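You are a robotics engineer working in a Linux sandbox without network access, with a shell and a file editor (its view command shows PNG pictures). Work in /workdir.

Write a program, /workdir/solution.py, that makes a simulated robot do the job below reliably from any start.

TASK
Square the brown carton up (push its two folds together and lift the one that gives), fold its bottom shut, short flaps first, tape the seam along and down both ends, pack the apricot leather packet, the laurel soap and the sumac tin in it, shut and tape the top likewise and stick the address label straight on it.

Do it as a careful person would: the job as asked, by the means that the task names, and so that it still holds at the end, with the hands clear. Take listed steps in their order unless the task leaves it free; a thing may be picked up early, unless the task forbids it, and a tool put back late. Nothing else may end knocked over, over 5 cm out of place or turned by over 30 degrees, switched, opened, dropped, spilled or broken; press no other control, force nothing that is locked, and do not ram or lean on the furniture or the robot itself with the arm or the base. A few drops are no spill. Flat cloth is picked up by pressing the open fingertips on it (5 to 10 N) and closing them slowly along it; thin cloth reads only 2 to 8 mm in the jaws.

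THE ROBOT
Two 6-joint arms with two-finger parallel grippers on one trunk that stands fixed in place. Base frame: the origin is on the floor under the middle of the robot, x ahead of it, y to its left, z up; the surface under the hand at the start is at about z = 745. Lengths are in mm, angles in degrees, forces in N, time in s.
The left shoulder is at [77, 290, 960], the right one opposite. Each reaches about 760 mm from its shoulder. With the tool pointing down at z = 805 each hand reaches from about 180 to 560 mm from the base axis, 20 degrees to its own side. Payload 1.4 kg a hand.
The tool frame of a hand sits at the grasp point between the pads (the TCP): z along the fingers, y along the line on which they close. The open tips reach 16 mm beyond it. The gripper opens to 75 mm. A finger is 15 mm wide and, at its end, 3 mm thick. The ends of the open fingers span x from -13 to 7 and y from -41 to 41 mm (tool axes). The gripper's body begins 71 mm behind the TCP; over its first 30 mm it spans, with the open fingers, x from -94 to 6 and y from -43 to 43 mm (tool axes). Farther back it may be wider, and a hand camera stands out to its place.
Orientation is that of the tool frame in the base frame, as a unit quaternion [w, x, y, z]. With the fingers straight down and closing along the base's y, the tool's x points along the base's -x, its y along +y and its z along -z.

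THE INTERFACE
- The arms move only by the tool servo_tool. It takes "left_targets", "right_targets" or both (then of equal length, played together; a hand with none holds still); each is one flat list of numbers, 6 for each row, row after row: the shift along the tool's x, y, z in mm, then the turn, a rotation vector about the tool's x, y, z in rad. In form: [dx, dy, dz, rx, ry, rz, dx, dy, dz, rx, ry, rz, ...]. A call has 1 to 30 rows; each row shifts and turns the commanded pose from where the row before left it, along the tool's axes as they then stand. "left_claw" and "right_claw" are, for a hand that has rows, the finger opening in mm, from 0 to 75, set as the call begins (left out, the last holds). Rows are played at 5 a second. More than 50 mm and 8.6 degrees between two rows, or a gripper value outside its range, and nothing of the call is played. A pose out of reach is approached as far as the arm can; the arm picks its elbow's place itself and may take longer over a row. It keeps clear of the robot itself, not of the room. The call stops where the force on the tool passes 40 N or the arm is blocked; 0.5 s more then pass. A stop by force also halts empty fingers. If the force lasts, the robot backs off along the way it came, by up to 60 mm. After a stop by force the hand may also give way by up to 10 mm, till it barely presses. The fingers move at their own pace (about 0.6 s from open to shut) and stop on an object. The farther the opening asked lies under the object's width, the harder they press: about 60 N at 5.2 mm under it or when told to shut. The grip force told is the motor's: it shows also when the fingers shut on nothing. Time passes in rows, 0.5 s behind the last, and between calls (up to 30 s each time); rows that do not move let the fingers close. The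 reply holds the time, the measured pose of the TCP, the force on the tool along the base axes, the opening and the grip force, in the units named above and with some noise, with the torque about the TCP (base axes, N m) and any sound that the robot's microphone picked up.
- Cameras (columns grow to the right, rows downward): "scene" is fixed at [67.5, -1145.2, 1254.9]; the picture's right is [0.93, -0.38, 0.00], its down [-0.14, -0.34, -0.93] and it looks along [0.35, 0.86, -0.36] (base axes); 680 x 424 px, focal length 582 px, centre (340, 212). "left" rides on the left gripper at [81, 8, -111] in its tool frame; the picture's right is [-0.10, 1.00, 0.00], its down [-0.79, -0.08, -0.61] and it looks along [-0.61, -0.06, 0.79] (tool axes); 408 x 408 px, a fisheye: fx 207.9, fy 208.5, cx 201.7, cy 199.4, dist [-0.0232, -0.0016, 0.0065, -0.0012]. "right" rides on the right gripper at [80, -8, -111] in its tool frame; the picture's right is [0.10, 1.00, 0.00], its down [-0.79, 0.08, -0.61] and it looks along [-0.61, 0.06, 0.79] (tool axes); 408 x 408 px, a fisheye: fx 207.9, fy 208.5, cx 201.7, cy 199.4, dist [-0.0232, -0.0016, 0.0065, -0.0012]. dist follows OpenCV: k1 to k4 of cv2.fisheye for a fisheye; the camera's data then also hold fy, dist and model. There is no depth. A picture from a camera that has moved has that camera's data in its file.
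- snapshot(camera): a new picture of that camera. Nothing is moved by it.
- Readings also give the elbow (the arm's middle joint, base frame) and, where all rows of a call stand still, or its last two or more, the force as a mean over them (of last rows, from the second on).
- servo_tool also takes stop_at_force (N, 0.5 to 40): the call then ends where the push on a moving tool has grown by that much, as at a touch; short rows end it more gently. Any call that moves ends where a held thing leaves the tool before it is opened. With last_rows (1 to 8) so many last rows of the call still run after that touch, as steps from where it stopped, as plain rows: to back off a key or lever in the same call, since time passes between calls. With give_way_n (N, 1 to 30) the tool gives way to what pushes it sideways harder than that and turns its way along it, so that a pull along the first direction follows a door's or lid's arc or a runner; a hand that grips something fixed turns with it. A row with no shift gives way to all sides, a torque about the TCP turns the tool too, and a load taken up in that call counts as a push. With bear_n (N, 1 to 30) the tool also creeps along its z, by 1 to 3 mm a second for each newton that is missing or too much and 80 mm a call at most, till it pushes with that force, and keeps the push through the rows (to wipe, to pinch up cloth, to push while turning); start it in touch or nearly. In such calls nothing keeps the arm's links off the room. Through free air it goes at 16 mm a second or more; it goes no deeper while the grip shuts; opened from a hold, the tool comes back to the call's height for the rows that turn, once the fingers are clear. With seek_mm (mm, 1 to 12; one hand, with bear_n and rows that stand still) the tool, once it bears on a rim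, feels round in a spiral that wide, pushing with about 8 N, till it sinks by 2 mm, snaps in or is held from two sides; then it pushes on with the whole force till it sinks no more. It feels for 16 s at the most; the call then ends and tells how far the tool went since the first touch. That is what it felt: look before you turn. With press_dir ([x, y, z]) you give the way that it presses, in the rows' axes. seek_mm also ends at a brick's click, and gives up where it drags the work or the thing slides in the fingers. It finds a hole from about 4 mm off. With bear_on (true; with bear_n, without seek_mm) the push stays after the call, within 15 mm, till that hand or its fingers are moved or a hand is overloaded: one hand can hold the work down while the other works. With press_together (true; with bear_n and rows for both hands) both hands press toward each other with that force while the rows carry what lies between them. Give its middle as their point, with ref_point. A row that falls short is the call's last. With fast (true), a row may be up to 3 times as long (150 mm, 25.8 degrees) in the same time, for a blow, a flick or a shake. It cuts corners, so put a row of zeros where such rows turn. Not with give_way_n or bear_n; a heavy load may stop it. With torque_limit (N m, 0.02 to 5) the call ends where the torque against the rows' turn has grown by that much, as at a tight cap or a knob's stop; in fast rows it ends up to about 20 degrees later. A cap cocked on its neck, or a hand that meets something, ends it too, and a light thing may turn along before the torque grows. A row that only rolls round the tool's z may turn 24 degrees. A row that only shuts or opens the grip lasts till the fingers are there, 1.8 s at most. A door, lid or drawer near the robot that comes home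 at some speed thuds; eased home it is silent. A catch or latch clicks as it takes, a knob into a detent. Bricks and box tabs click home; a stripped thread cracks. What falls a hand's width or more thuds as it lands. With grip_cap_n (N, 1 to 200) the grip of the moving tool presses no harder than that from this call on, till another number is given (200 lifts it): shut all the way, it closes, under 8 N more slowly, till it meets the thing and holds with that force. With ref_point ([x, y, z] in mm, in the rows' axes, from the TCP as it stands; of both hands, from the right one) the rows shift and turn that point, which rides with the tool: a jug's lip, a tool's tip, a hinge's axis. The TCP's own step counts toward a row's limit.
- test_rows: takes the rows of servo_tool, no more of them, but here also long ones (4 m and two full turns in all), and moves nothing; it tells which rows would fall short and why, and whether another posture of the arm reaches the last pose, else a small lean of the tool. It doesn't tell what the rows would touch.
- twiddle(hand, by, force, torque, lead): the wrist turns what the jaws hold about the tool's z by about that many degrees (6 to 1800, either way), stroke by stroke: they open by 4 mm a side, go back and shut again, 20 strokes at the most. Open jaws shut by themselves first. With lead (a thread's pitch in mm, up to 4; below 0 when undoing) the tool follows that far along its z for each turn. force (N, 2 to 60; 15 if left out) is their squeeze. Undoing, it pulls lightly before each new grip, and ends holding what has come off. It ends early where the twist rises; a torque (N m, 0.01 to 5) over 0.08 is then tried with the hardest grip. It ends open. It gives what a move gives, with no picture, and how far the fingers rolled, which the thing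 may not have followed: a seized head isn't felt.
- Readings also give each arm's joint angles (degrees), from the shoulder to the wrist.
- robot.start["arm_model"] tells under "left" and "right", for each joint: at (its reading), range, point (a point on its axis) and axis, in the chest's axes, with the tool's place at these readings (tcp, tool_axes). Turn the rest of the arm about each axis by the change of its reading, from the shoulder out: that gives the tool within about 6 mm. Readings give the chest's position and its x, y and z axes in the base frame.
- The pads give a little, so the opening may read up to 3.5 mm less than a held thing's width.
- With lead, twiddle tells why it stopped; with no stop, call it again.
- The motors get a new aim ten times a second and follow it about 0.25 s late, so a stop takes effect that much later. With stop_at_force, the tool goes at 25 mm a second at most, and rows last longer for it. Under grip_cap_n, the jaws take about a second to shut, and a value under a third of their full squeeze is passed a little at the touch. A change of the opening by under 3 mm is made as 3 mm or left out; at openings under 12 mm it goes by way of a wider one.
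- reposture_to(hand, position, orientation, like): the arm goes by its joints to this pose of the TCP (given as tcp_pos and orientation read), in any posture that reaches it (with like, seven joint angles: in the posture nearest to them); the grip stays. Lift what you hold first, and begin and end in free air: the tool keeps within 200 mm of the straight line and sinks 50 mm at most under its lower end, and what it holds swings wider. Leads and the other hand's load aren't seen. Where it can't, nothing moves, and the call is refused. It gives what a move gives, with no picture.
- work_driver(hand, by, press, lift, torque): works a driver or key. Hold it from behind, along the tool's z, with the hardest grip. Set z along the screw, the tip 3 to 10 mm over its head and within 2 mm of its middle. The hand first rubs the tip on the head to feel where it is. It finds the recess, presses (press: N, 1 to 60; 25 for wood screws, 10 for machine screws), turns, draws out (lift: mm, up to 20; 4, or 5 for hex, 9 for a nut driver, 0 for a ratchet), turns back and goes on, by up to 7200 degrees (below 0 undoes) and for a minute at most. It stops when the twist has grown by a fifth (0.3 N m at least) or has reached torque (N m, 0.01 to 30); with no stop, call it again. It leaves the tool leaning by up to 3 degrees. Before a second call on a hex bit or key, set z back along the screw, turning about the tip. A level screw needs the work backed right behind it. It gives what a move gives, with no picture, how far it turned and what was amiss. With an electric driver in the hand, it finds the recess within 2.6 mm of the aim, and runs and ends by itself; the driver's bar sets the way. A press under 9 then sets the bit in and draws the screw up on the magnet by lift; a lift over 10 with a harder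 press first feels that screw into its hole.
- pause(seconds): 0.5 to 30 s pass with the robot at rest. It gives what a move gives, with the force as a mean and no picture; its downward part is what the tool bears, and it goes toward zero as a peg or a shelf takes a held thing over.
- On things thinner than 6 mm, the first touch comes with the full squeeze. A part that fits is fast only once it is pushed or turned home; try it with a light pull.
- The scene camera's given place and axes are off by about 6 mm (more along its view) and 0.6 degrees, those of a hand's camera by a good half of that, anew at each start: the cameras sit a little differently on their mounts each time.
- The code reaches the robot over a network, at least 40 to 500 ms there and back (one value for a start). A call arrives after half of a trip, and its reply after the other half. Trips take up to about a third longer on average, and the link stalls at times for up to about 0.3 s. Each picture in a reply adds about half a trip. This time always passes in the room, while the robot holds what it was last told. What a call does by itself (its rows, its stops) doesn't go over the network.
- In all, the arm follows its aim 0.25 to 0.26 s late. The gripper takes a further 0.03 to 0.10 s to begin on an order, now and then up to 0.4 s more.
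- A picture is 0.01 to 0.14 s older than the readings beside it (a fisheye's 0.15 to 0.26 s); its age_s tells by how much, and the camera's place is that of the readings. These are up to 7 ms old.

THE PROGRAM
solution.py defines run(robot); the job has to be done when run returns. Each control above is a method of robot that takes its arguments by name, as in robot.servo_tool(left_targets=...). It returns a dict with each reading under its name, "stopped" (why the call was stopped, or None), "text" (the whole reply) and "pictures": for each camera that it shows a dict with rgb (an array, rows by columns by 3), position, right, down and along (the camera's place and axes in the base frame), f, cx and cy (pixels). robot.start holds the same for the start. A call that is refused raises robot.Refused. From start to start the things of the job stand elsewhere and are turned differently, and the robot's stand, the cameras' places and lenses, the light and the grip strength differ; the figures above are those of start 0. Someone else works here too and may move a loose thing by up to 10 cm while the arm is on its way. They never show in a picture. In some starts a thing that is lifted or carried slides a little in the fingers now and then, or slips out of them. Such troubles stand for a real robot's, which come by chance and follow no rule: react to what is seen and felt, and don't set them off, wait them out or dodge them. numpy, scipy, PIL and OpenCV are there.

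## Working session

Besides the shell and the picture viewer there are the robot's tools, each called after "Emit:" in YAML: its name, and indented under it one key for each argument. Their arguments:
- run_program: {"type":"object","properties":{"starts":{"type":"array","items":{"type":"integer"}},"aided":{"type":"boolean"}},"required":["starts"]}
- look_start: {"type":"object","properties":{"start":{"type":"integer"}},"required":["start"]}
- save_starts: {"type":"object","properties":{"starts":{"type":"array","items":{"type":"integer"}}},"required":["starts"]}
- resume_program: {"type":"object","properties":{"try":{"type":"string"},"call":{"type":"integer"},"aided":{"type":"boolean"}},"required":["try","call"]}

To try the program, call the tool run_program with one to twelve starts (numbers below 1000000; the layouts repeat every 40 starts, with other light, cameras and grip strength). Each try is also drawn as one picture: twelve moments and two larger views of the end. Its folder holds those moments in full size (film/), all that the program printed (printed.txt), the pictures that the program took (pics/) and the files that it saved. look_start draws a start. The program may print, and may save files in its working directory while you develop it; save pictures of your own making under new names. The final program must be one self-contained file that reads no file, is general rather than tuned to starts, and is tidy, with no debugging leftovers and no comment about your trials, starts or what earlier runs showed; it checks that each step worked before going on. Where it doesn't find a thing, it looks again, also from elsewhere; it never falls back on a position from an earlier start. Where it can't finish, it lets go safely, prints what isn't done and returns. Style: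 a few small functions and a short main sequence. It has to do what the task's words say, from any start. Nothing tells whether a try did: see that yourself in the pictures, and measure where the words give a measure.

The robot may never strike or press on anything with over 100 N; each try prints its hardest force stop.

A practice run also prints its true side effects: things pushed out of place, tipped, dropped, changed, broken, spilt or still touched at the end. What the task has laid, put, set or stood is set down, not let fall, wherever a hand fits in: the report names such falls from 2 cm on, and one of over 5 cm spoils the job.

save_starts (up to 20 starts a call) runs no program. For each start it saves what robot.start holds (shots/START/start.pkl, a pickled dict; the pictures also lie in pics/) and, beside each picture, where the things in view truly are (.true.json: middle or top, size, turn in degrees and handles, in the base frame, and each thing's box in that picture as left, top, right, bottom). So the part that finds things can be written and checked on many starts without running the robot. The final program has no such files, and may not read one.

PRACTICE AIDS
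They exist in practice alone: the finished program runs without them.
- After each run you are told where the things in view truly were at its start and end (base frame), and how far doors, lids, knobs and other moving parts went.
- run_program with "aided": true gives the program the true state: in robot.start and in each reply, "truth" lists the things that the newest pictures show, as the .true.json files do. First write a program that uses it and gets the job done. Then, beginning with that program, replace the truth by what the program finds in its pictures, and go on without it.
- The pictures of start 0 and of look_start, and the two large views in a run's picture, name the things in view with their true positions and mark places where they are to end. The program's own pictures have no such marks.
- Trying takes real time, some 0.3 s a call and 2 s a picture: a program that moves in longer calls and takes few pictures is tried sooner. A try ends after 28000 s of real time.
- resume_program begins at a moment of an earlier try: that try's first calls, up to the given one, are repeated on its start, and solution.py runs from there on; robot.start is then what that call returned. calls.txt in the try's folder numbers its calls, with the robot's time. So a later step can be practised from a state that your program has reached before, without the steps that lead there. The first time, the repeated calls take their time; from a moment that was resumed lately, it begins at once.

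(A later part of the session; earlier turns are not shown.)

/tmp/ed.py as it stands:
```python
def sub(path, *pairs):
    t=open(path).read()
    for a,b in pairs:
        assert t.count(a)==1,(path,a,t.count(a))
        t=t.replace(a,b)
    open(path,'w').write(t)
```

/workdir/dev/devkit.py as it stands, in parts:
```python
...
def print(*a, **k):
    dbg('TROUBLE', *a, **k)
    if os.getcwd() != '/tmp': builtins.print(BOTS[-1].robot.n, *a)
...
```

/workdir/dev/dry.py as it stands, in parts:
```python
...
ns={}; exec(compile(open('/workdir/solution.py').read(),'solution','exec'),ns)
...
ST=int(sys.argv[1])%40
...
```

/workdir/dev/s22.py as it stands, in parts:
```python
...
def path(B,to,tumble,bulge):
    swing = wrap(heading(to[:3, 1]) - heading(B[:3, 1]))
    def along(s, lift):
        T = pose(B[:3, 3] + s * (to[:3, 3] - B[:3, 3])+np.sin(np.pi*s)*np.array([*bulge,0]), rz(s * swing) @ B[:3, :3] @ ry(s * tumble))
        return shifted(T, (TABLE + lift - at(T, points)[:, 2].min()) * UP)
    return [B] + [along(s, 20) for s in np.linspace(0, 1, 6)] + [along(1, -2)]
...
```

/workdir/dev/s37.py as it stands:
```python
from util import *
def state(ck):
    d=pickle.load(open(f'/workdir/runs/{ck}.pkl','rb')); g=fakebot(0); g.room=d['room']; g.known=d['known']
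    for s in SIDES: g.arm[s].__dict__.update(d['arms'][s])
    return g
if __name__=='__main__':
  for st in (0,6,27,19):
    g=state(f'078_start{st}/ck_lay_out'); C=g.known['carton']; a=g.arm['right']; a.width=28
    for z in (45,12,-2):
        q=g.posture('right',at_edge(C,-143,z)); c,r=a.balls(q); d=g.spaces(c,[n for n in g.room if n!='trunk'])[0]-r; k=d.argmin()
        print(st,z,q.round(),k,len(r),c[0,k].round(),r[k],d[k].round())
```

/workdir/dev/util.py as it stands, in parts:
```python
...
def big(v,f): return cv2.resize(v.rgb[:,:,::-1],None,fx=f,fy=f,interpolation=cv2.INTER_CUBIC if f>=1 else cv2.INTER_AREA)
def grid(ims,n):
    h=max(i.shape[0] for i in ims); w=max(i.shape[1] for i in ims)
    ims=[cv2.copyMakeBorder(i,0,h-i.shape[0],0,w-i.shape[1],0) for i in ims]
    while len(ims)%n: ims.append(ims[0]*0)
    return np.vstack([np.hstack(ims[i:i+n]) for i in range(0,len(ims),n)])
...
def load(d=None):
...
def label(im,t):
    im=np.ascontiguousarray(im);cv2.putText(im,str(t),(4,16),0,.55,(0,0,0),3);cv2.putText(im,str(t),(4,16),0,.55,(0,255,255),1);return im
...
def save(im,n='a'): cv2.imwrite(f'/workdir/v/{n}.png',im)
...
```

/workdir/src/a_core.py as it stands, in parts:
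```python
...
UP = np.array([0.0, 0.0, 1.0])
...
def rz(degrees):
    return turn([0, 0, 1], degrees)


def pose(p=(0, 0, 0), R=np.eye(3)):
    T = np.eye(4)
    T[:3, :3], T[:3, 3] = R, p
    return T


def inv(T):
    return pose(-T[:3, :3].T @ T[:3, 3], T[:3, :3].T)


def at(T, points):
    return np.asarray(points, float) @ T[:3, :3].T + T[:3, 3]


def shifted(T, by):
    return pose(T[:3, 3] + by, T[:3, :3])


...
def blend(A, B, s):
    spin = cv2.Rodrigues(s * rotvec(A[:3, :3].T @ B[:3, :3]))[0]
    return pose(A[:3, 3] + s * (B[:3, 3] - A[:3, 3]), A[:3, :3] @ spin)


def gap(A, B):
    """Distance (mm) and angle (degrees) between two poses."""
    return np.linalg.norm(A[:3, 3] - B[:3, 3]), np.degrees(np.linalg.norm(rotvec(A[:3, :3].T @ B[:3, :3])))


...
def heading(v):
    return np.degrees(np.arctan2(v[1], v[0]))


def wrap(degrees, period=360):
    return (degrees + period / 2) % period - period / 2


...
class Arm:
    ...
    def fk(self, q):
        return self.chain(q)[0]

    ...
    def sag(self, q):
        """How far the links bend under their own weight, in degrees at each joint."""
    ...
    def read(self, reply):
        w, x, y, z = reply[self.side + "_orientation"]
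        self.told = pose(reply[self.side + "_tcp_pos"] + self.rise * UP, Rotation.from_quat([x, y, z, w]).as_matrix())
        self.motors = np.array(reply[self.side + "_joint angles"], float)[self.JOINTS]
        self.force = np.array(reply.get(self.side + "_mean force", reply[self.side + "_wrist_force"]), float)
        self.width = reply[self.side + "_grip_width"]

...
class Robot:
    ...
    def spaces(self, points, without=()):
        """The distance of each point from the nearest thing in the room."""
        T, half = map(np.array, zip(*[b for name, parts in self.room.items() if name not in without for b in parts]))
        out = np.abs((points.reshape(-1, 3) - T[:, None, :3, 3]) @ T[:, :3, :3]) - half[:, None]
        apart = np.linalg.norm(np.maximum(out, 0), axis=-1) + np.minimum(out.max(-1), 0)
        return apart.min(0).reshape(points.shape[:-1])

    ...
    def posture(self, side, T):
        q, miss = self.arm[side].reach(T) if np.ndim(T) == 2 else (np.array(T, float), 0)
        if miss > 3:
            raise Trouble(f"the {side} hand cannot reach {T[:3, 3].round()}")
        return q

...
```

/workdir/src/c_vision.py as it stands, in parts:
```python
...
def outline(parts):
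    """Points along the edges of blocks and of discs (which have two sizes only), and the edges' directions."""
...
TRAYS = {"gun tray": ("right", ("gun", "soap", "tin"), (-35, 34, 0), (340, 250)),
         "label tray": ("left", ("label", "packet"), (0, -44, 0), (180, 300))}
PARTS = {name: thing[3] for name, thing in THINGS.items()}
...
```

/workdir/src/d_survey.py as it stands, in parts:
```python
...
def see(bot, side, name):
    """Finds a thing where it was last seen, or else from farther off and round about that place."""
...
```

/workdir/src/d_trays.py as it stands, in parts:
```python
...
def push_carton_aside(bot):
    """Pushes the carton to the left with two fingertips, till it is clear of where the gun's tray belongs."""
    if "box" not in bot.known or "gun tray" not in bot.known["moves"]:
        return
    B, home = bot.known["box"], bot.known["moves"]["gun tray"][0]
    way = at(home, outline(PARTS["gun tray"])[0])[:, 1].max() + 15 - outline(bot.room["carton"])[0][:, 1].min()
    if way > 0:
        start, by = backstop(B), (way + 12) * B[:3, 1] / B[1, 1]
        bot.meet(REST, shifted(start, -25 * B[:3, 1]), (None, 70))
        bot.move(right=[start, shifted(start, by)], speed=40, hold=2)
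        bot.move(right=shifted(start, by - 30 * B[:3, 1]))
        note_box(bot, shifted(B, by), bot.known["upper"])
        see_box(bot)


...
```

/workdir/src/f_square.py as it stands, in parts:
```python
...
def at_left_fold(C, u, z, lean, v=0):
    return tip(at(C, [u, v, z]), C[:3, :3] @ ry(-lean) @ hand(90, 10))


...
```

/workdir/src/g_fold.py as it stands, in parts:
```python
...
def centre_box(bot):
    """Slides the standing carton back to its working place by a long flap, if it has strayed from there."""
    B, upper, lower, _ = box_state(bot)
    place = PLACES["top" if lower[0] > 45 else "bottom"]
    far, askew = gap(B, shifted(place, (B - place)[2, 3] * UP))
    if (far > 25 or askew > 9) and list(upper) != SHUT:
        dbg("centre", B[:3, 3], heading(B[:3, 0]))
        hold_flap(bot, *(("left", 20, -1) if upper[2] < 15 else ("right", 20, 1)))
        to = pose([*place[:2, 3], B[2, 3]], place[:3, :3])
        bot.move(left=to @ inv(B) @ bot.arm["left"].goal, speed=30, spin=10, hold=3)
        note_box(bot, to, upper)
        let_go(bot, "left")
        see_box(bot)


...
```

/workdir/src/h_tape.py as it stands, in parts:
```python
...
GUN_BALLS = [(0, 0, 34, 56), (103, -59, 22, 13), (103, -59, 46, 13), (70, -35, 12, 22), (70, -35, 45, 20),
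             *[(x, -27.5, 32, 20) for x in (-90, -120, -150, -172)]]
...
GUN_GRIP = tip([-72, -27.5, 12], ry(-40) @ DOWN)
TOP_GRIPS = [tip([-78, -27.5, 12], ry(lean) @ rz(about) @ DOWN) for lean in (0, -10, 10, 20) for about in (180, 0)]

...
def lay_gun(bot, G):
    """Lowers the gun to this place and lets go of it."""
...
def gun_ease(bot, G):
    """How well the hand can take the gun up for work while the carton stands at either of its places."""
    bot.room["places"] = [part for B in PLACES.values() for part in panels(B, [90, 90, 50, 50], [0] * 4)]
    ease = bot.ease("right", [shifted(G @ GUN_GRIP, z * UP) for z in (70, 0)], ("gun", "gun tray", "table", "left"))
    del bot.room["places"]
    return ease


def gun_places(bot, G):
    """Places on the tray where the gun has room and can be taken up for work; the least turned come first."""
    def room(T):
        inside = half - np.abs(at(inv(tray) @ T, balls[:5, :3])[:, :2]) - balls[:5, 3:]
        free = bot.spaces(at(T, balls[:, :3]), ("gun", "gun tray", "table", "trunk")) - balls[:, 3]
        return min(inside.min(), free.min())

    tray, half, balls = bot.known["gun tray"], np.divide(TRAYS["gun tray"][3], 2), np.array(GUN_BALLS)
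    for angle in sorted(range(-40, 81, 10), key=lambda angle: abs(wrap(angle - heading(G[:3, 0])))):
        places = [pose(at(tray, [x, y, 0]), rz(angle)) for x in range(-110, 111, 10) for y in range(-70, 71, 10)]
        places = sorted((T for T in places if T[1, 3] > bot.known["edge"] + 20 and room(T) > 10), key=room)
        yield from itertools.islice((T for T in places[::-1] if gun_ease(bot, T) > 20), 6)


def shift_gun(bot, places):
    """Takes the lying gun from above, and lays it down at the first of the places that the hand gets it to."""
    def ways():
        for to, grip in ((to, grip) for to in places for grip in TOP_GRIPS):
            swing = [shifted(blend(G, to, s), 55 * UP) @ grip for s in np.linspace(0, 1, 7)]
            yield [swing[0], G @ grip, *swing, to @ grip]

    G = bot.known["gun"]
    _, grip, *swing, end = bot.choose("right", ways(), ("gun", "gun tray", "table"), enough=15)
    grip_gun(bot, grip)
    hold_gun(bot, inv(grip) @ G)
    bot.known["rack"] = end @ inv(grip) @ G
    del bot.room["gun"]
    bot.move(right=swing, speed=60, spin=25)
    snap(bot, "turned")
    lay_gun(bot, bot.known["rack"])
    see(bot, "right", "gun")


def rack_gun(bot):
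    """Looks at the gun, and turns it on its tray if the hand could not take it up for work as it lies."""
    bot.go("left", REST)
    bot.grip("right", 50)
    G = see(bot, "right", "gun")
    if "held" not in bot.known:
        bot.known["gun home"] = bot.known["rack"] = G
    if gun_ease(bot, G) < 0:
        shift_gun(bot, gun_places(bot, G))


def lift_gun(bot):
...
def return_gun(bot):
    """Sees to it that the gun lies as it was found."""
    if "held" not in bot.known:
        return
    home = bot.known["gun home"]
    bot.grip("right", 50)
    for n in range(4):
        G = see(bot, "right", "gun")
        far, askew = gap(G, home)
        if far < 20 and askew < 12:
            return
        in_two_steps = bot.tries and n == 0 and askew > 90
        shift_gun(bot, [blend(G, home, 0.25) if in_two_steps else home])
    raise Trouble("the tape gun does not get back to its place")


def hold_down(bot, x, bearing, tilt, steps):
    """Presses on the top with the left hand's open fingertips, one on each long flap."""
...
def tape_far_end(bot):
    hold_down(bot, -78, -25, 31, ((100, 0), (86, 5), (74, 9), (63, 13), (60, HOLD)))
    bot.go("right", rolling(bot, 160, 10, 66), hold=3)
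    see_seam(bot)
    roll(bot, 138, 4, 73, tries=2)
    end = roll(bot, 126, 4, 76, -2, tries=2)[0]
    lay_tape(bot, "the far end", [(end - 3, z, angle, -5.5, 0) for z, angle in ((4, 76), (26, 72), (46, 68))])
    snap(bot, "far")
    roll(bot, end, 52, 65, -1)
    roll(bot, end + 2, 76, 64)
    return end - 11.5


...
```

```bash
cd /workdir/dev; python3 - <<'E'
import sys; sys.path.insert(0,'/tmp')
from ed import sub
sub('/workdir/src/h_tape.py',
('hold_down(bot, -78, -25, 31, ','hold_down(bot, -76, -42, 38, '),
('''def gun_places(bot, G):
    """Places on the tray where the gun has room and can be taken up for work; the least turned come first."""
    def room(T):
        inside = half - np.abs(at(inv(tray) @ T, balls[:5, :3])[:, :2]) - balls[:5, 3:]
        free = bot.spaces(at(T, balls[:, :3]), ("gun", "gun tray", "table", "trunk")) - balls[:, 3]
        return min(inside.min(), free.min())

    tray, half, balls = bot.known["gun tray"], np.divide(TRAYS["gun tray"][3], 2), np.array(GUN_BALLS)
    for angle in sorted(range(-40, 81, 10), key=lambda angle: abs(wrap(angle - heading(G[:3, 0])))):
        places = [pose(at(tray, [x, y, 0]), rz(angle)) for x in range(-110, 111, 10) for y in range(-70, 71, 10)]
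        places = sorted((T for T in places if T[1, 3] > bot.known["edge"] + 20 and room(T) > 10), key=room)
        yield from itertools.islice((T for T in places[::-1] if gun_ease(bot, T) > 20), 6)
''','''def gun_room(bot, G):
    """How far the gun at G keeps from the other things."""
    balls = np.array(GUN_BALLS)
    return (bot.spaces(at(G, balls[:, :3]), ("gun", "gun tray", "table", "trunk")) - balls[:, 3]).min()


def gun_places(bot, angles):
    """Places on the tray where the gun can lie at one of the angles; those with more room come first."""
    def room(T):
        inside = half - np.abs(at(inv(tray) @ T, body[:, :3])[:, :2]) - body[:, 3:]
        return min(inside.min(), gun_room(bot, T), T[1, 3] - bot.known["edge"] - 10)

    tray, half, body = bot.known["gun tray"], np.divide(TRAYS["gun tray"][3], 2), np.array(GUN_BALLS[:5])
    for angle in angles:
        places = [pose(at(tray, [x, y, 0]), rz(angle)) for x in range(-110, 111, 10) for y in range(-70, 71, 10)]
        yield from (T for T in sorted(places, key=room)[:-9:-1] if room(T) > 7)
'''),
('''        for to, grip in ((to, grip) for to in places for grip in TOP_GRIPS):
            swing = [shifted(blend(G, to, s), 55 * UP) @ grip for s in np.linspace(0, 1, 7)]
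            yield [swing[0], G @ grip, *swing, to @ grip]
''','''        for to in places:
            swing = [shifted(blend(G, to, s), 55 * UP) for s in np.linspace(0, 1, 7)]
            if min(gun_room(bot, T) for T in swing) > 5:
                yield from ([T @ grip for T in (swing[0], G, *swing, to)] for grip in TOP_GRIPS)
'''),
('''    lay_gun(bot, bot.known["rack"])
    see(bot, "right", "gun")
''','''    lay_gun(bot, bot.known["rack"])
    return see(bot, "right", "gun")
'''),
('''    if gun_ease(bot, G) < 0:
        shift_gun(bot, gun_places(bot, G))
''','''    if abs(heading(G[:3, 0])) > 120:
        G = shift_gun(bot, gun_places(bot, CROSSWISE))
    if gun_ease(bot, G) < 0 or abs(heading(G[:3, 0])) > 60:
        shift_gun(bot, (T for T in gun_places(bot, (0, 10, -10, 20, -20, 30)) if gun_ease(bot, T) > 20))
'''),
('''    for n in range(4):
        G = see(bot, "right", "gun")
        far, askew = gap(G, home)
        if far < 20 and askew < 12:
            return
        in_two_steps = bot.tries and n == 0 and askew > 90
        shift_gun(bot, [blend(G, home, 0.25) if in_two_steps else home])
''','''    G = see(bot, "right", "gun")
    for _ in range(4):
        far, askew = gap(G, home)
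        if far < 20 and askew < 12:
            return
        G = shift_gun(bot, gun_places(bot, CROSSWISE) if askew > 130 else [home])
'''),
('''TOP_GRIPS = [''','''CROSSWISE = (-80, -90, -70, -100)  # half way round, as far as the wrist can turn the gun in one go
TOP_GRIPS = ['''))
sub('/workdir/src/g_fold.py',('(far > 25 or askew > 9)','(far > 25 or askew > 7)'))
sub('/workdir/src/d_trays.py',
('''    """Pushes the carton to the left with two fingertips, till it is clear of where the gun's tray belongs."""
    if "box" not in bot.known or "gun tray" not in bot.known["moves"]:
        return
    B, home = bot.known["box"], bot.known["moves"]["gun tray"][0]
    way = at(home, outline(PARTS["gun tray"])[0])[:, 1].max() + 15 - outline(bot.room["carton"])[0][:, 1].min()
    if way > 0:
''','''    """Pushes the carton to the left with two fingertips, if the gun's tray or its handle's swing needs the room."""
    known, needed = bot.known, []
    if "box" not in known:
        return
    if "gun tray" in known["moves"]:
        needed.append(at(known["moves"]["gun tray"][0], outline(PARTS["gun tray"])[0])[:, 1].max() + 15)
    if gap(known["rack"], known["gun home"])[1] > 60:
        needed.append(known["gun tray"][1, 3] + 270)
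    B, way = known["box"], max(needed, default=-np.inf) - outline(bot.room["carton"])[0][:, 1].min()
    if way > 0:
'''))
E
cat dry.py | head -120; cat dryall.sh go.sh
```

```text
"""Dry run: kinematic stand-in for the robot, to catch unreachable poses."""
import traceback,sys,pickle,json,numpy as np,os
from scipy.spatial.transform import Rotation as Rot
ns={}; exec(compile(open('/workdir/solution.py').read(),'solution','exec'),ns)
ns['calibrate']=lambda a,v:9999
ST=int(sys.argv[1])%40
_aim=ns['Arm'].aim_for
def _dry_aim(s,row):
    w,s.weight=s.weight,0; a=_aim(s,np.r_[row[:6],0,0,0,row[9:]]); s.weight=w; return a
ns['Arm'].aim_for=_dry_aim
def _truth():
    T={}
    for c in ('scene','left','right'):
        for t in json.load(open(f'/workdir/shots/{ST}/pics/000_{c}.true.json'))['things']: T[t['name']]=t
    P=lambda t,o=(0,0,0):ns['pose']([*t.get('centre',t.get('top'))[:2],745],ns['rz'](t['yaw']))@ns['pose'](o)
    return dict(carton=P(T['brown carton inside'],[0,50,0]),gun=P(T['red tape gun'],[23,7,0]) if 'red tape gun' in T else P(T['laurel soap'])@ns['pose']([0,0,0],ns['rz'](86))@ns['pose']([87,-120,0]),label=P(T['address label']),soap=P(T['laurel soap']),tin=P(T['sumac tin']),packet=P(T['apricot leather packet']))
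TR=_truth(); BOT=[]
_init=ns['Robot'].__init__
def init(s,r): _init(s,r); BOT.append(s)
ns['Robot'].__init__=init
ns['find']=lambda views,name,**k:(BOT[-1].known.get(name,TR[name]),1.2,.6)
ns['fit']=lambda views,model,spread:(np.zeros(len(spread)),.6)
ns['learn_tint']=lambda *a:None
STAND={0:(676,-86,0),1:(632,190,12),5:(688,-118,12),8:(648,-38,-6),9:(712,118,-6),11:(700,-14,12),14:(692,-62,-12),18:(672,-194,6),21:(684,118,0),33:(652,-54,6),35:(732,274,6),37:(704,162,-6)}.get(ST,(max(TR['carton'][0,3]+170,655),TR['carton'][1,3]-75,0))
ns['spot']=lambda *a,**k:(1,ns['pose']([*STAND[:2],745],ns['rz'](STAND[2])))
def sr(bot,views):
    for n,(_,th,mid,_) in ns['TRAYS'].items(): ns['note'](bot,n,bot.known[th[0]]@ns['pose'](mid))
    bot.known['edge']={1:-505,9:-475,11:-475,35:-425,21:-370,37:-370}.get(ST,-625)
    bot.room["stand"] = [ns['block'](ns['spot']()[1] @ ns['pose']([0, 0, 0], ns['ry'](12)) @ ns['pose']([70, 0, 150]), 160, 440, 330)]
    bot.room['wall']=[ns['block'](ns['pose']([400,max(470,TR['label'][1,3]+120,TR['packet'][1,3]+60)+145,1000]),1600,200,1200)]
ns['survey_room']=sr
ns['handle_rim']=lambda v:np.array([[[150,100]],[[250,100]],[[250,250]],[[150,250]]],np.int32).repeat(6,0)
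ns['search']=lambda views,T,parts:(T,.6)
ns['lies_inside']=lambda *a:True
ns['whiteness']=lambda *a:1
ns['plan_view']=lambda views,T,xs,ys:np.ones((len(xs),len(ys),3))
ns['check_gun']=lambda bot:(np.zeros(2),None)
ns['Robot'].heard=property(lambda s:'rip snap',lambda s,v:None)
class Fake:
    def __init__(s,st):
        s.start=pickle.load(open(f'/workdir/shots/{st%40}/start.pkl','rb')); s.r=dict(s.start); s.w=dict(left=75,right=75); s.n=0
        s.K={h:ns['Arm'](s.start,h) for h in ('left','right')}
        s.T={h:s.K[h].told for h in s.K}; s.q={h:s.K[h].zero.copy() for h in s.K}
    def balls(s,h):
        F,p,d=s.K[h].chain(s.q[h]); w=s.w[h]/2
        L=[('cam',(81,8 if h=='left' else -8,-111),23),('stalk',(35,0,-118),10),('cyl',(-44,0,-130),30),('cyl',(-44,0,-100),32),('j5',(-44,0,-166),33)]
        L+=[('body',(x,y,-72),24) for x in (-18,-45,-73) for y in (-21,21)]+[('fing',(-1,k*w,10),6) for k in (-1,1)]+[('fing',(-15,k*(w+4),-22),16) for k in (-1,1)]+[('fing',(-30,k*(w+8),-48),20) for k in (-1,1)]
        B=[(n,ns['at'](F,c),r) for n,c,r in L]+[('j5m',p[4]+d[4]*10,36),('j4',p[3],38)]
        B+=[('fore',c,34) for c in np.linspace(p[2],p[3],6)]+[('upper',c,42) for c in np.linspace(p[1],p[2],6)]
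        return B
    def servo_tool(s,**a):
        r=dict(s.r,pictures={},text=''); s.n+=1; said=set()
        def say(key,*t):
            fn=[fr.name for fr in traceback.extract_stack() if fr.filename=='solution' and fr.name not in ('send','play','move','go','meet','grip','settle','call','_spy_send','<genexpr>','swing')][-1]
            if key not in said: said.add(key); print('DRY:',fn,s.n,key,*t)
        for h in s.K: s.w[h]=a.get(h+'_claw',s.w[h]); r[h+"_grip_width"]=s.K[h].width=max(s.w[h],3)
        if a.get('grip_cap_n')==30 and sys._getframe(1) and any(fr.name=='pick' for fr in traceback.extract_stack()):
            for h in s.K:
                if h+'_claw' in a: s.w[h]=r[h+"_grip_width"]=s.K[h].width=48
        if a.get('right_claw')==0 and any(fr.name=='grip_gun' for fr in traceback.extract_stack()): s.w['right']=r["right_grip_width"]=s.K['right'].width=22
        rows={h:np.reshape(a[h+'_targets'],(-1,6)) for h in s.K if h+'_targets' in a}
        for i in range(len(next(iter(rows.values())))):
            for h in rows:
                row=rows[h][i]
                assert np.linalg.norm(row[:3])<50 and np.linalg.norm(row[3:])<np.radians(8.6),row
                s.T[h]=s.T[h]@ns['pose'](row[:3],Rot.from_rotvec(row[3:]).as_matrix())
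                s.q[h],e=s.K[h].ik(s.T[h],s.q[h])
                if e>6: say('short '+h,s.T[h][:3,3],s.q[h],round(e))
            B={h:s.balls(h) for h in s.K}
            for h in rows:
                for n,c,rad in B[h]:
                    if n not in ('upper','fore') and np.hypot(max(c[0]-165,0),max(c[2]-885,0))<rad: say('body '+h+' '+n,c.round(),s.T[h][:3,3].round())
                    if n!='fing' and c[2]-rad<735: say('table '+h+' '+n,c.round())
            for h in rows:
                cen,rr=s.K[h].balls(s.q[h])
                for name in BOT[-1].room:
                    if name in ('table','trunk','carton','packet','soap','tin','gun') and (name in ('table','trunk','carton') or s.w[h]>45) or name in getattr(BOT[-1],'skip',()): continue
                    d=(BOT[-1].spaces(cen,[n for n in BOT[-1].room if n!=name])-rr).min()
                    if d<(-8 if 'tray' in name else 0): say('room '+h+' '+name,round(d),s.T[h][:3,3].round())
            g=min((np.linalg.norm(c-c2)-r1-r2,n,n2) for n,c,r1 in B['left'] for n2,c2,r2 in B['right'])
            if g[0]<12: say('arms '+g[1]+'-'+g[2],round(g[0]),s.T['left'][:3,3].round(),s.T['right'][:3,3].round())
        for h in s.K:
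            x,y,z,w=Rot.from_matrix(s.T[h][:3,:3]).as_quat()
            r[h+'_tcp_pos']=s.T[h][:3,3].copy(); r[h+'_orientation']=[w,x,y,z]; r[h+'_joint angles']=np.insert(s.q[h],2,0)
        s.r=r; return r
    def snapshot(s,camera): s.n+=1; return dict(pictures={camera:s.start['pictures'][camera]},text='',stopped=None,truth=[])
    Refused=KeyError
    def reposture_to(s,**a): s.n+=1; return s.r
    def pause(s,seconds): s.n+=1; return s.r
ns['KNOWN'].update({k:dict(centre=[478,-118,756],now=0) for k in ('brown carton back wall','brown carton left wall')})
for c in ('scene','left','right'):
    for t in json.load(open(f'/workdir/shots/{int(sys.argv[1])%40}/pics/000_{c}.true.json'))['things']: ns['KNOWN'][t['name']]=t
f=Fake(int(sys.argv[1]))
_r=ns['restore']
def restore(robot,path):
    g,st=_r(robot,path); BOT.append(g)
    for h,a in g.arm.items(): a.sent=a.order(a.row());f.T[h]=a.sent;f.q[h]=a.motors;f.w[h]=a.width;f.n=g.robot.n
    return g,st
ns['restore']=restore
_send=ns['Robot'].send
def send(bot,steps,options):
    n=len(next(iter(steps.values()))); worst=99
    if any(r[0][6:9].any() for p in steps.values() for r in p[-1:]):
        for i in range(n):
            c={h:a.hull(_aim(a,steps[h][i][0] if h in steps else a.row())) for h,a in bot.arm.items()}
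            worst=min(worst,(np.linalg.norm(c['left'][0][0][:,None]-c['right'][0][0],axis=-1)-c['left'][1][:,None]-c['right'][1]).min())
        if worst<6: print('DRY:',[fr.name for fr in traceback.extract_stack() if fr.filename=='solution' and fr.name not in ('send','play','move','go','meet','grip','settle','call','_spy_send','<genexpr>','swing','press','roll')][-1],f.n,'arms cmd',round(worst))
    return _send(bot,steps,options)
ns['Robot'].send=send
os.chdir('/tmp'); ns['run'](f)
#!/bin/bash
# dryall.sh exp.py starts... : dry runs, worst line per (function, kind)
cd /workdir; dev/mk.sh $1; shift
echo "$@" | tr ' ' '\n' | OMP_NUM_THREADS=1 OPENBLAS_NUM_THREADS=1 xargs -P2 -I{} sh -c 'python3 dev/dry.py {} > /tmp/dry_{}.txt 2>&1'
python3 - "$@" <<'P'
import sys,re
for st in sys.argv[1:]:
    t=open(f'/tmp/dry_{st}.txt').read(); W={}
    for m in re.finditer(r'DRY: (\w+) \d+ (room \w+ \w+|body \w+ \w+|table \w+ \w+|arms \S+|short \w+) (.*)',t):
        if re.match(r'room \w+ (packet|soap|tin|gun)',m[2]) and m[1] in ('pick','grip_gun','lay_gun'): continue
        v=re.match(r'-?\d+',m[3]); k=m[1]+':'+m[2].replace('right','R').replace('left','L').replace('room ','').replace(' ','.')
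        W[k]=min(W.get(k,99),int(v[0])) if v else ''
    tr=re.findall(r'TROUBLE.*',t)+(t.strip().split('\n')[-3:] if 'Traceback' in t else [])
    print(st,*[f'{k}{v}' for k,v in W.items()],*[x.replace("'","")[:170] for x in tr])
P
#!/bin/bash
# go.sh exp.py start : build + dry run
cd /workdir; rm -f v/a.png; dev/mk.sh $1; python3 dev/dry.py ${2:-14} > /tmp/dry.txt 2>&1; grep -E "DRY|TROUBLE" /tmp/dry.txt | cut -c1-160 | head -${3:-14}; grep -A40 Traceback /tmp/dry.txt | grep -v '\^\^' | tail -9 | cut -c1-200; echo built
```

```bash
cd /workdir/dev; python3 - <<'E'
import sys; sys.path.insert(0,'/tmp')
from ed import sub
sub('/workdir/dev/dry.py',
("{1:-505,9:-475,11:-475,35:-425,21:-370,37:-370}.get(ST,-625)","{1:-505,33:-520,9:-475,11:-475,35:-425,21:-376,37:-360}.get(ST,-610)"),
("+145,1000]),1600,200,1200)]","+145,1000]),1600,200,1200),ns['block'](ns['pose']([{35:288,37:256,21:240,11:236,9:252}.get(ST,210)-400,bot.known['edge']-495,470]),800,800,800)]"))
E
cd ..; for s in 66 49; do echo == $s; sed -n 1,62p runs/085_start$s/dev.txt | grep -v "^\[" | cut -c1-200; done
```

```text
== 66
{'carton': [1.25, 0.5], 'soap': [1.2, 0.6], 'tin': [1.18, 0.53], 'packet': [1.02, 0.56], 'label': [1.06, 0.54], 'gun': [1.39, 0.55]}
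edge -600
checkpoint 0_survey at call 36
36  l [375.  94. 950.] e[0. 0. 0.] a0 P[-0.1  0.1  0.6] w75 r [ 456. -143.  976.] e[0. 0. 0.] a0 P[0.1 0.1 0.5] w75
      soap[ 385 -317  766]y-93t0 B178 Bb0 Bt0 C[450   2 747]y-90t0 Fb0 Ft0 L2 Lb0 Lt0 acket[477 382 760]y-157t0 c tin[ 485 -326  763]y-97t0 eeder[543 225 787]y-157t0 label[531 255 825]y-157t0
checkpoint 1_make_room at call 36
36  l [375.  94. 950.] e[0. 0. 0.] a0 P[-0.1  0.1  0.6] w75 r [ 456. -143.  976.] e[0. 0. 0.] a0 P[0.1 0.1 0.5] w75
gun [ 481.  -429.5  748.7] -5.0 1.38 0.64
checkpoint 2_rack_gun at call 42
42  l [ 380.  368. 1003.] e[-1.  1.  1.] a0 P[-0.1 -0.   0.3] w75 r [ 453. -429.  884.] e[-1.  0.  1.] a0 P[-0.1  0.   0.5] w50
     R2 Rt-0 e gun[ 434 -451  779]y-7t0
flat [446.8  12.6] -88.0 1.23 0.56
roomy [444.3  17.3] -82.0 9 now 0
tilt 44 z 1.4931871831242916 width 6.1
66 bent l [459. -39. 774.] e[ 4. -4.  6.] a2 P[  0.4  -0.1 -21. ] w50 r [ 365. -108.  835.] e[ 9. -2.  8.] a5 P[ 7.2  4.4 -6.3] w4
     Bb-63 Rb-0
checkpoint 3_hook_flap at call 69
69  l [454. -33. 808.] e[-0.  3. -1.] a1 P[-0.1 -0.1  0.3] w50 r [ 306. -114.  827.] e[ 0.  0. -0.] a0 P[-1.7 -1.3  2.5] w20
     Bb-30
81 lifted l [399. 115. 778.] e[-1. -1.  3.] a1 P[ 0.7 -5.9 -7.8] w0 r [356. -78. 893.] e[ -4. -13. -12.] a5 P[1.2 6.  3.4] w3
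     B149 Bb-51 C[449   5 753]y-88t3 L31
checkpoint 4_lift_wall at call 88
88  l [327.  27. 936.] e[-0. -1.  1.] a0 P[-0.   0.1 -0.1] w0 r [ 323. -147.  933.] e[-0.  0. -2.] a0 P[-0.2 -0.2  1. ] w30
     B171 Bb-30 C[457   0 747]y-85t0 Ft1 L9
floor 3.982059710805025
106 over l [434. 154. 949.] e[-0. -0. -0.] a0 P[ 0.1 -0.   0.2] w0 r [ 461. -108.  803.] e[-14.   2. -28.] a5 P[-0.3  0.2  0.6] w0
     B176 Bb-29 C[452   8 747]y-87t0 L4 acket[478 383 760]y-157t0 eeder[544 226 787]y-157t0 label[531 256 825]y-157t0
TROUBLE push_folds: the carton is not square
113 trouble l [342. -20. 998.] e[-1.  0.  1.] a0 P[ 0.2 -0.1 -0.4] w0 r [ 346. -191.  996.] e[ 1. -1. -0.] a0 P[-0.1  0.3  0. ] w0
     Ft0
floor 7.91728159567767
140 over l [432. 161. 946.] e[-0. -0. -1.] a0 P[-0.2  0.3  0.7] w0 r [ 451. -102.  802.] e[-11.   1. -26.] a5 P[-0.6  0.6  0.9] w0
     acket[478 384 760]y-157t0 eeder[544 227 787]y-157t0 label[531 257 825]y-157t0
TROUBLE push_folds: the carton is not square
147 trouble l [334.  -9. 995.] e[1. 1. 1.] a0 P[ 0.  -0.1 -0.5] w0 r [ 331. -183.  993.] e[-1. -1. -1.] a0 P[-0.3 -0.   0.9] w0
floor 10.603602675240172
174 over l [434. 163. 944.] e[-1.  0. -0.] a0 P[-0.2  0.4  0.7] w0 r [ 444. -101.  800.] e[-11.   2. -27.] a5 P[-0.8  0.5  1.5] w0
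     acket[478 386 760]y-157t0 eeder[544 228 787]y-157t0 label[532 258 825]y-157t0
TROUBLE push_folds: the carton is not square
181 trouble l [328.  -5. 991.] e[-0.  1. -1.] a0 P[-0.1  0.1  1. ] w0 r [ 323. -181.  992.] e[ 0. -2. -0.] a0 P[-0.2  0.3 -0.2] w0
floor 16.51494259044557
208 over l [437. 170. 940.] e[ 0.  2. -0.] a0 P[-0.1 -0.5 -0.6] w0 r [ 435. -100.  800.] e[-10.  -1. -23.] a4 P[-0.6  0.9  0.4] w0
     B170 Bb-28 Bt1 L10 acket[479 387 760]y-157t0 eeder[545 229 787]y-157t0 label[532 259 825]y-157t0
TROUBLE push_folds: the carton is not square
215 trouble l [321.   3. 990.] e[0. 0. 2.] a0 P[-0.2  0.1  0.2] w0 r [ 310. -175.  988.] e[-0. -3.  0.] a0 P[-0.2  0.6 -0.4] w0
     C[440 -44 750]y-97t2
TROUBLE GAVE UP push_folds
checkpoint 6_put_gun at call 221
221  l [ 379.  369. 1003.] e[-2.  1.  0.] a0 P[-0.  -0.2  0.3] w0 r [ 382. -370. 1000.] e[ 1. -2. -2.] a0 P[-0.3  0.4  0.9] w0
checkpoint 7_push_carton_aside at call 221
221  l [ 379.  369. 1003.] e[-2.  1.  0.] a0 P[-0.  -0.2  0.3] w0 r [ 382. -370. 1000.] e[ 1. -2. -2.] a0 P[-0.3  0.4  0.9] w0
checkpoint 8_return_gun at call 221
221  l [ 379.  369. 1003.] e[-2.  1.  0.] a0 P[-0.  -0.2  0.3] w0 r [ 382. -370. 1000.] e[ 1. -2. -2.] a0 P[-0.3  0.4  0.9] w0
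checkpoint 9_return_trays at call 221
221  l [ 379.  369. 1003.] e[-2.  1.  0.] a0 P[-0.  -0.2  0.3] w0 r [ 382. -370. 1000.] e[ 1. -2. -2.] a0 P[-0.3  0.4  0.9] w0
TROUBLE Not done: squaring the carton up; folding its bottom shut; taping its bottom; turning it over; packing it; folding its top shut; taping its top; sticking the label on
== 49
{'carton': [1.32, 0.49], 'soap': [1.11, 0.58], 'tin': [1.13, 0.46], 'packet': [1.03, 0.51], 'label': [1.02, 0.45], 'gun': [1.32, 0.56]}
edge -476
checkpoint 0_survey at call 36
36  l [379.  67. 956.] e[0. 0. 0.] a0 P[-0.5  0.5  1.5] w75 r [ 459. -165.  975.] e[0. 0. 0.] a0 P[-0.3  0.1  0.5] w75
      soap[ 572 -366  766]y92t0 B178 Bb0 Bt0 Fb0 Ft0 L2 Lb0 Lt0 acket[500 422 760]y-72t0 c tin[ 472 -364  763]y88t0 e gun[ 513 -236  779]y178t0 label[632 465 825]y-72t0
rim [  0. 122.  21.] [ 0.  0. -1.]
45 rim l [ 380.  369. 1004.] e[-0.  1.  1.] a0 P[-0.1 -0.1 -0.1] w75 r [ 503. -409.  765.] e[-0. -1. -1.] a0 P[ 0.   0.4 -0.7] w4
      soap[ 572 -364  766]y92t0 c tin[ 472 -363  763]y88t0 e gun[ 513 -235  779]y178t0 eeder[663 475 787]y-72t0
48 slid l [ 380.  369. 1005.] e[-0.  1.  2.] a1 P[ 0.  -0.2 -0.1] w75 r [ 468. -468.  766.] e[-2. -1. -0.] a2 P[-1.5 -2.4  0.8] w4
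      soap[ 539 -421  766]y93t0 c tin[ 439 -421  763]y89t0 e gun[ 478 -293  779]y179t0
50 slid l [ 380.  369. 1005.] e[-0.  1.  2.] a1 P[ 0.  -0.2 -0.1] w75 r [ 468. -469.  766.] e[-5. -3. -0.] a3 P[-1.2 -2.2  1.4] w4
  call 52 STOP ["right hand out of reach, approached as far as the arm can: row 1 (row 1: the arm can't take that pose from this posture; short by 0.0 mm and 3.0 degrees)"]
gun tray [ 475.7 -343.   738.9] 178.0 0.66
checkpoint 1_make_room at call 58
58  l [ 380.  369. 1005.] e[-0.  1.  2.] a1 P[ 0.  -0.2 -0.3] w75 r [ 417. -339.  938.] e[0. 0. 2.] a0 P[ 0.1  0.  -0.5] w21
     R2 Rb-0
gun [ 440.  -307.2  748.6] 177.0 1.34 0.59
73 turned l [ 380.  369. 1005.] e[-0.  1.  2.] a1 P[ 0.1 -0.3 -0.3] w75 r [ 489. -249.  834.] e[ 0. -0.  0.] a0 P[-0.1 -0.   0.1] w22
     e gun[ 360 -319  832]y51t2
gun [ 373.6 -289.5  750.6] 51.0 1.29 0.61
checkpoint 2_rack_gun at call 83
83  l [ 380.  370. 1005.] e[-0.  1.  2.] a1 P[ 0.1 -0.2 -0.7] w75 r [ 400. -299.  884.] e[-1. -1. -1.] a0 P[ 0.2  0.4 -0.6] w50
     Rt-0 e gun[ 360 -319  779]y51t0
flat [531.6 131.5] -89.0 1.18 0.56
roomy [503.6  97. ] -81.0 21 now -95
flat [496.1  98.2] -77.0 1.22 0.53
  call 116 STOP stopped in row 6 (right hand): the force on the tool passed its limit at 40 N (the readings are from after the stop); the commanded pose is now the measured one
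TROUBLE hook_flap: a hand has met something
117 trouble l [516.  49. 773.] e[0. 0. 0.] a0 P[0. 0. 0.] w50 r [386. -43. 767.] e[0. 0. 0.] a0 P[0. 0. 0.] w28
     aflet[820  77 878]y-97t0
flat [496.2  96.6] -77.0 1.18 0.51
roomy [494.4  94.1] -78.0 20 now 16
tilt 48 z 0.2149639367897862 width 3.0
150 bent l [516.  48. 774.] e[ 3. -3.  6.] a1 P[  0.7   0.  -21.4] w50 r [437. -40. 825.] e[ 8. -4. -1.] a4 P[3.1 1.5 0.9] w3
     Bb-58
checkpoint 3_hook_flap at call 153
153  l [516.  49. 809.] e[ 3. -2.  0.] a1 P[-1.1  0.5  1.4] w50 r [379. -53. 825.] e[ 1. -0.  1.] a0 P[-0.   0.1  0.2] w20
     Bb-27
164 lifted l [430. 186. 776.] e[-0. -3.  0.] a1 P[ 1.  -4.9 -4.7] w0 r [422.   1. 904.] e[ 1. -1.  4.] a2 P[-1.2  2.   3.5] w3
     B136 Bb-41 L44
checkpoint 4_lift_wall at call 171
171  l [375.  87. 935.] e[-0. -1.  1.] a0 P[ 0.1 -0.  -0.2] w0 r [403. -78. 934.] e[ 1.  1. -1.] a0 P[ 0.1  0.1 -0.5] w30
     B165 Bb-27 C[496 104 747]y-74t0 L15
floor 0.562618267286199
189 over l [462. 231. 950.] e[ 1. -1.  1.] a0 P[-0.1  0.3 -0.2] w0 r [537. -35. 846.] e[  1. -11.  14.] a2 P[ 1.4  2.1 -7.2] w0
     B45 Bb-26 C[531  14 747]y-73t0 L135 R135
TROUBLE push_folds: the carton is not square
196 trouble l [392.  45. 997.] e[-0. -0.  0.] a0 P[ 0.1 -0.  -0.1] w0 r [ 419. -120.  997.] e[-0. -1.  0.] a1 P[-0.1  0.2  0.2] w0
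     B88 C[531  12 747]y-72t0 L92 R92
  call 210 STOP stopped in row 2 (left hand): the arm was blocked (hand on something outside); the commanded pose is now the measured one
TROUBLE push_folds: a hand has met something
211 trouble l [529.  85. 831.] e[0. 0. 0.] a0 P[0. 0. 0.] w0 r [418. -83. 994.] e[0. 0. 0.] a0 P[0. 0. 0.] w0
     B155 C[465 187 747]y-70t0 L25 R25
TROUBLE push_folds: the left hand cannot reach [561.  13. 800.]
223 trouble l [384.  76. 996.] e[-2. -1.  2.] a1 P[ 0.6 -0.2 -1.5] w0 r [419. -85. 995.] e[-1.  1.  0.] a0 P[ 0.1 -0.2 -0.2] w0
     B140 L40
TROUBLE push_folds: the left hand cannot reach [668. -65. 798.]
```

```bash
cd /workdir/dev; cat > s42.py <<'E'
from s37 import *
V,arms,log=load('085_start66')
L={n:r for n,_,r in log}
a=arms['left']; b=arms['right']
g=state('085_start66/ck_4_lift_wall'); C=g.known['carton']; print(C[:3,3],heading(C[:3,0]),g.known['corner'],g.known['bent'], g.known['label'][:3,3],heading(g.known['label'][:3,0]), g.known['label tray'][:3,3])
for n in range(89,106):
    r=L[n]
    if 'left_tcp_pos' in r:
        a.read(r); b.read(r)
        print(n,at(inv(C),at(a.fk(a.motors+a.sag(a.motors)+a.offset),[-1,0,16])),a.force,at(inv(C),at(b.fk(b.motors+b.sag(b.motors)+b.offset),[-1,0,16])),b.force)
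for T in (at_left_fold(C,-126,40,5),at_left_fold(C,-124,-4,5),at_left_fold(C,-126,12,5),at_left_fold(C,-114,0,5)):
    g.arm['left'].width=0
    q=g.posture('left',T); c,r=g.arm['left'].balls(q); print({n:(lambda d:(int(d.argmin()),round(d.min())))(g.spaces(c,[k for k in g.room if k!=n])[0]-r) for n in ('label','label tray')})
save(grid([label(big(v,1.5),v.n) for v in V if v.n in (66,81,106,113) and v.arm is None],2))
E
python3 s42.py; grep -n "TRAYS\s*=" -B16 -A8 ../src/c_vision.py
```

```text
[455.   13.5 745. ] -83.19526205935867 9.637583689647764 -28.470349115012056 [521.  270.4 745. ] -155.2839321655437 [501.1 310.  745. ]
89 [-129.5    1.9   39.7] [-1.9  0.6  1.4] [ 142.6 -145.4  172.8] [-1.9 -1.9 -1.4]
90 [-128.8    0.8   38.4] [-2.   0.7  0.6] [ 142.7 -145.8  172.7] [-1.3 -0.7 -0.6]
91 [-128.8    0.8   38.4] [-1.6  1.5 -0.6] [283.7   8.8  58.4] [4.5 0.8 0.2]
92 [-127.    -1.6    2.9] [-8.8  4.4  7.7] [277.6   7.6  13.1] [ 0.  -0.7  0.6]
93 [-112.7    3.3   10.4] [-0.3 -0.7 -0.1] [264.8  10.2  15.1] [-1.7 -1.1  0.8]
94 [-67.6   6.9  19. ] [-1.6  1.2  0.8] [252.2   9.   18.3] [ 0.2 -3.7 -0.7]
95 [-61.4   9.1  23.2] [-1.7  3.5  1.6] [248.5   2.9  38.6] [-0.6 -6.5 -3.7]
96 [-65.2   9.6  27.9] [-0.5  1.1  3.1] [242.5   3.3  80.8] [ 1.9 -9.1 -0.4]
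97 [-73.4   9.8  34.4] [ 1.3 -0.9  5.4] [227.1  -0.1 130.8] [ 5.6 -8.1  2.3]
98 [-25.8  -0.2  23.7] [-4.8  2.6  0.2] [204.9  14.5 126.2] [ 3.2  2.1 -0.2]
99 [42.   0.8 32.1] [-2.5  0.3  0.1] [235.9  13.5 129.7] [2.3 0.9 0.1]
100 [29.8  0.1 19.7] [-1.8 -0.4  0.9] [223.4  -0.6 105.5] [-1.1 -0.7  0.3]
101 [-135.8    0.5  190.1] [ 0.5 -0.4 -1.4] [223.4  -0.6 105.5] [-1.3 -0.9  0.2]
102 [-135.6    0.9  190.2] [-0.1 -1.5 -0.6] [193.2  -2.8  97.7] [-0.9 -1.6  0.7]
103 [-135.7    0.9  190.2] [-1.   0.2 -0.2] [153.6  -0.2  77.7] [-1.9 -1.5  0.2]
104 [-135.8    0.5  190.1] [-0.4 -0.8 -1.1] [129.1   0.3  47.1] [ 0.  -0.4  0. ]
105 [-135.8    0.5  190.1] [ 0.3 -0.2 -0.6] [128.6   0.1  47.3] [ 0.  -0.3  0. ]
{'label': (23, 27), 'label tray': (12, 45)}
{'label': (11, -9), 'label tray': (21, 21)}
{'label': (11, 6), 'label tray': (19, 30)}
{'label': (11, -4), 'label tray': (21, 25)}
158-    "carton": (8, [("card", 2.6, 75, 0, 370, 262), ("card", -1.6, 75, 0, 430, 322)], range(-135, -44, 4),
159-               [lying(75, 0, 11, 370, 262, 0), *[lying(40, v, 11, 0, 70, 0) for v in (-95, 95)]]),
160-    "soap": (37, [("green", 1.5, 0, 0, 58, 46), ("green", -0.5, 0, 0, 80, 70)], range(0, 180, 10),
161-             [lying(0, 0, 37, 58, 46, 32)]),
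162-    "tin": (31, [("red", 1.5, 0, 0, 54, 0), ("red", -1.2, 0, 0, 90, 0), ("white", 0.7, 0, 0, 20, 0),
163-                 ("white", -0.7, 0, 0, 90, 0)], [0], [lying(0, 0, 31, 54, 26)]),
164-    "packet": (25, [("orange", 1.8, 0, 0, 110, 50), ("orange", -1.5, 0, 0, 140, 80), ("white", 0.6, 0, 0, 44, 22),
165-                    ("white", -0.6, 0, 0, 140, 80)], range(0, 180, 6), [lying(0, 0, 25, 110, 50, 20)]),
166-    "label": (80, [("white", 1, 0, 0, 62, 100), ("white", -0.6, 0, 0, 110, 150), ("black", 0.7, 0, 37, 120, 110)],
167-              range(0, 360, 6), [lying(0, 0, 80, 62, 100, 0), lying(0, 37, 79.5, 120, 110, 75)]),
168-    "gun": (50, [("red", 0.7, 0, 0, 70, 0), ("orange", 0.6, 0, 0, 104, 0), ("red", 0.5, -122, -27.5, 125, 24)],
169-            range(0, 360, 5), [lying(0, 0, 59, 72, 2), lying(0, 0, 59, 104, 50), lying(103, -59, 60, 23, 50),
170-                               lying(-123, -27.5, 49, 125, 22, 34)]),
171-}
172-STAND = [("white", 1, 25, 0, 50, 340), ("white", -1, -25, 0, 50, 340)]
173-# For each tray: the hand on its side, the things on it, its middle in the frame of the first of them, and its size.
174:TRAYS = {"gun tray": ("right", ("gun", "soap", "tin"), (-35, 34, 0), (340, 250)),
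175-         "label tray": ("left", ("label", "packet"), (0, -44, 0), (180, 300))}
176-PARTS = {name: thing[3] for name, thing in THINGS.items()}
177-PARTS.update({name: [lying(0, 0, 12, *tray[3], 12)] for name, tray in TRAYS.items()})
178-
179-
180-def find(views, name, **where):
181-    """Where a thing is, and how sure the colours and the edges are of it."""
182-    z, patches, yaws, parts = THINGS[name]
```

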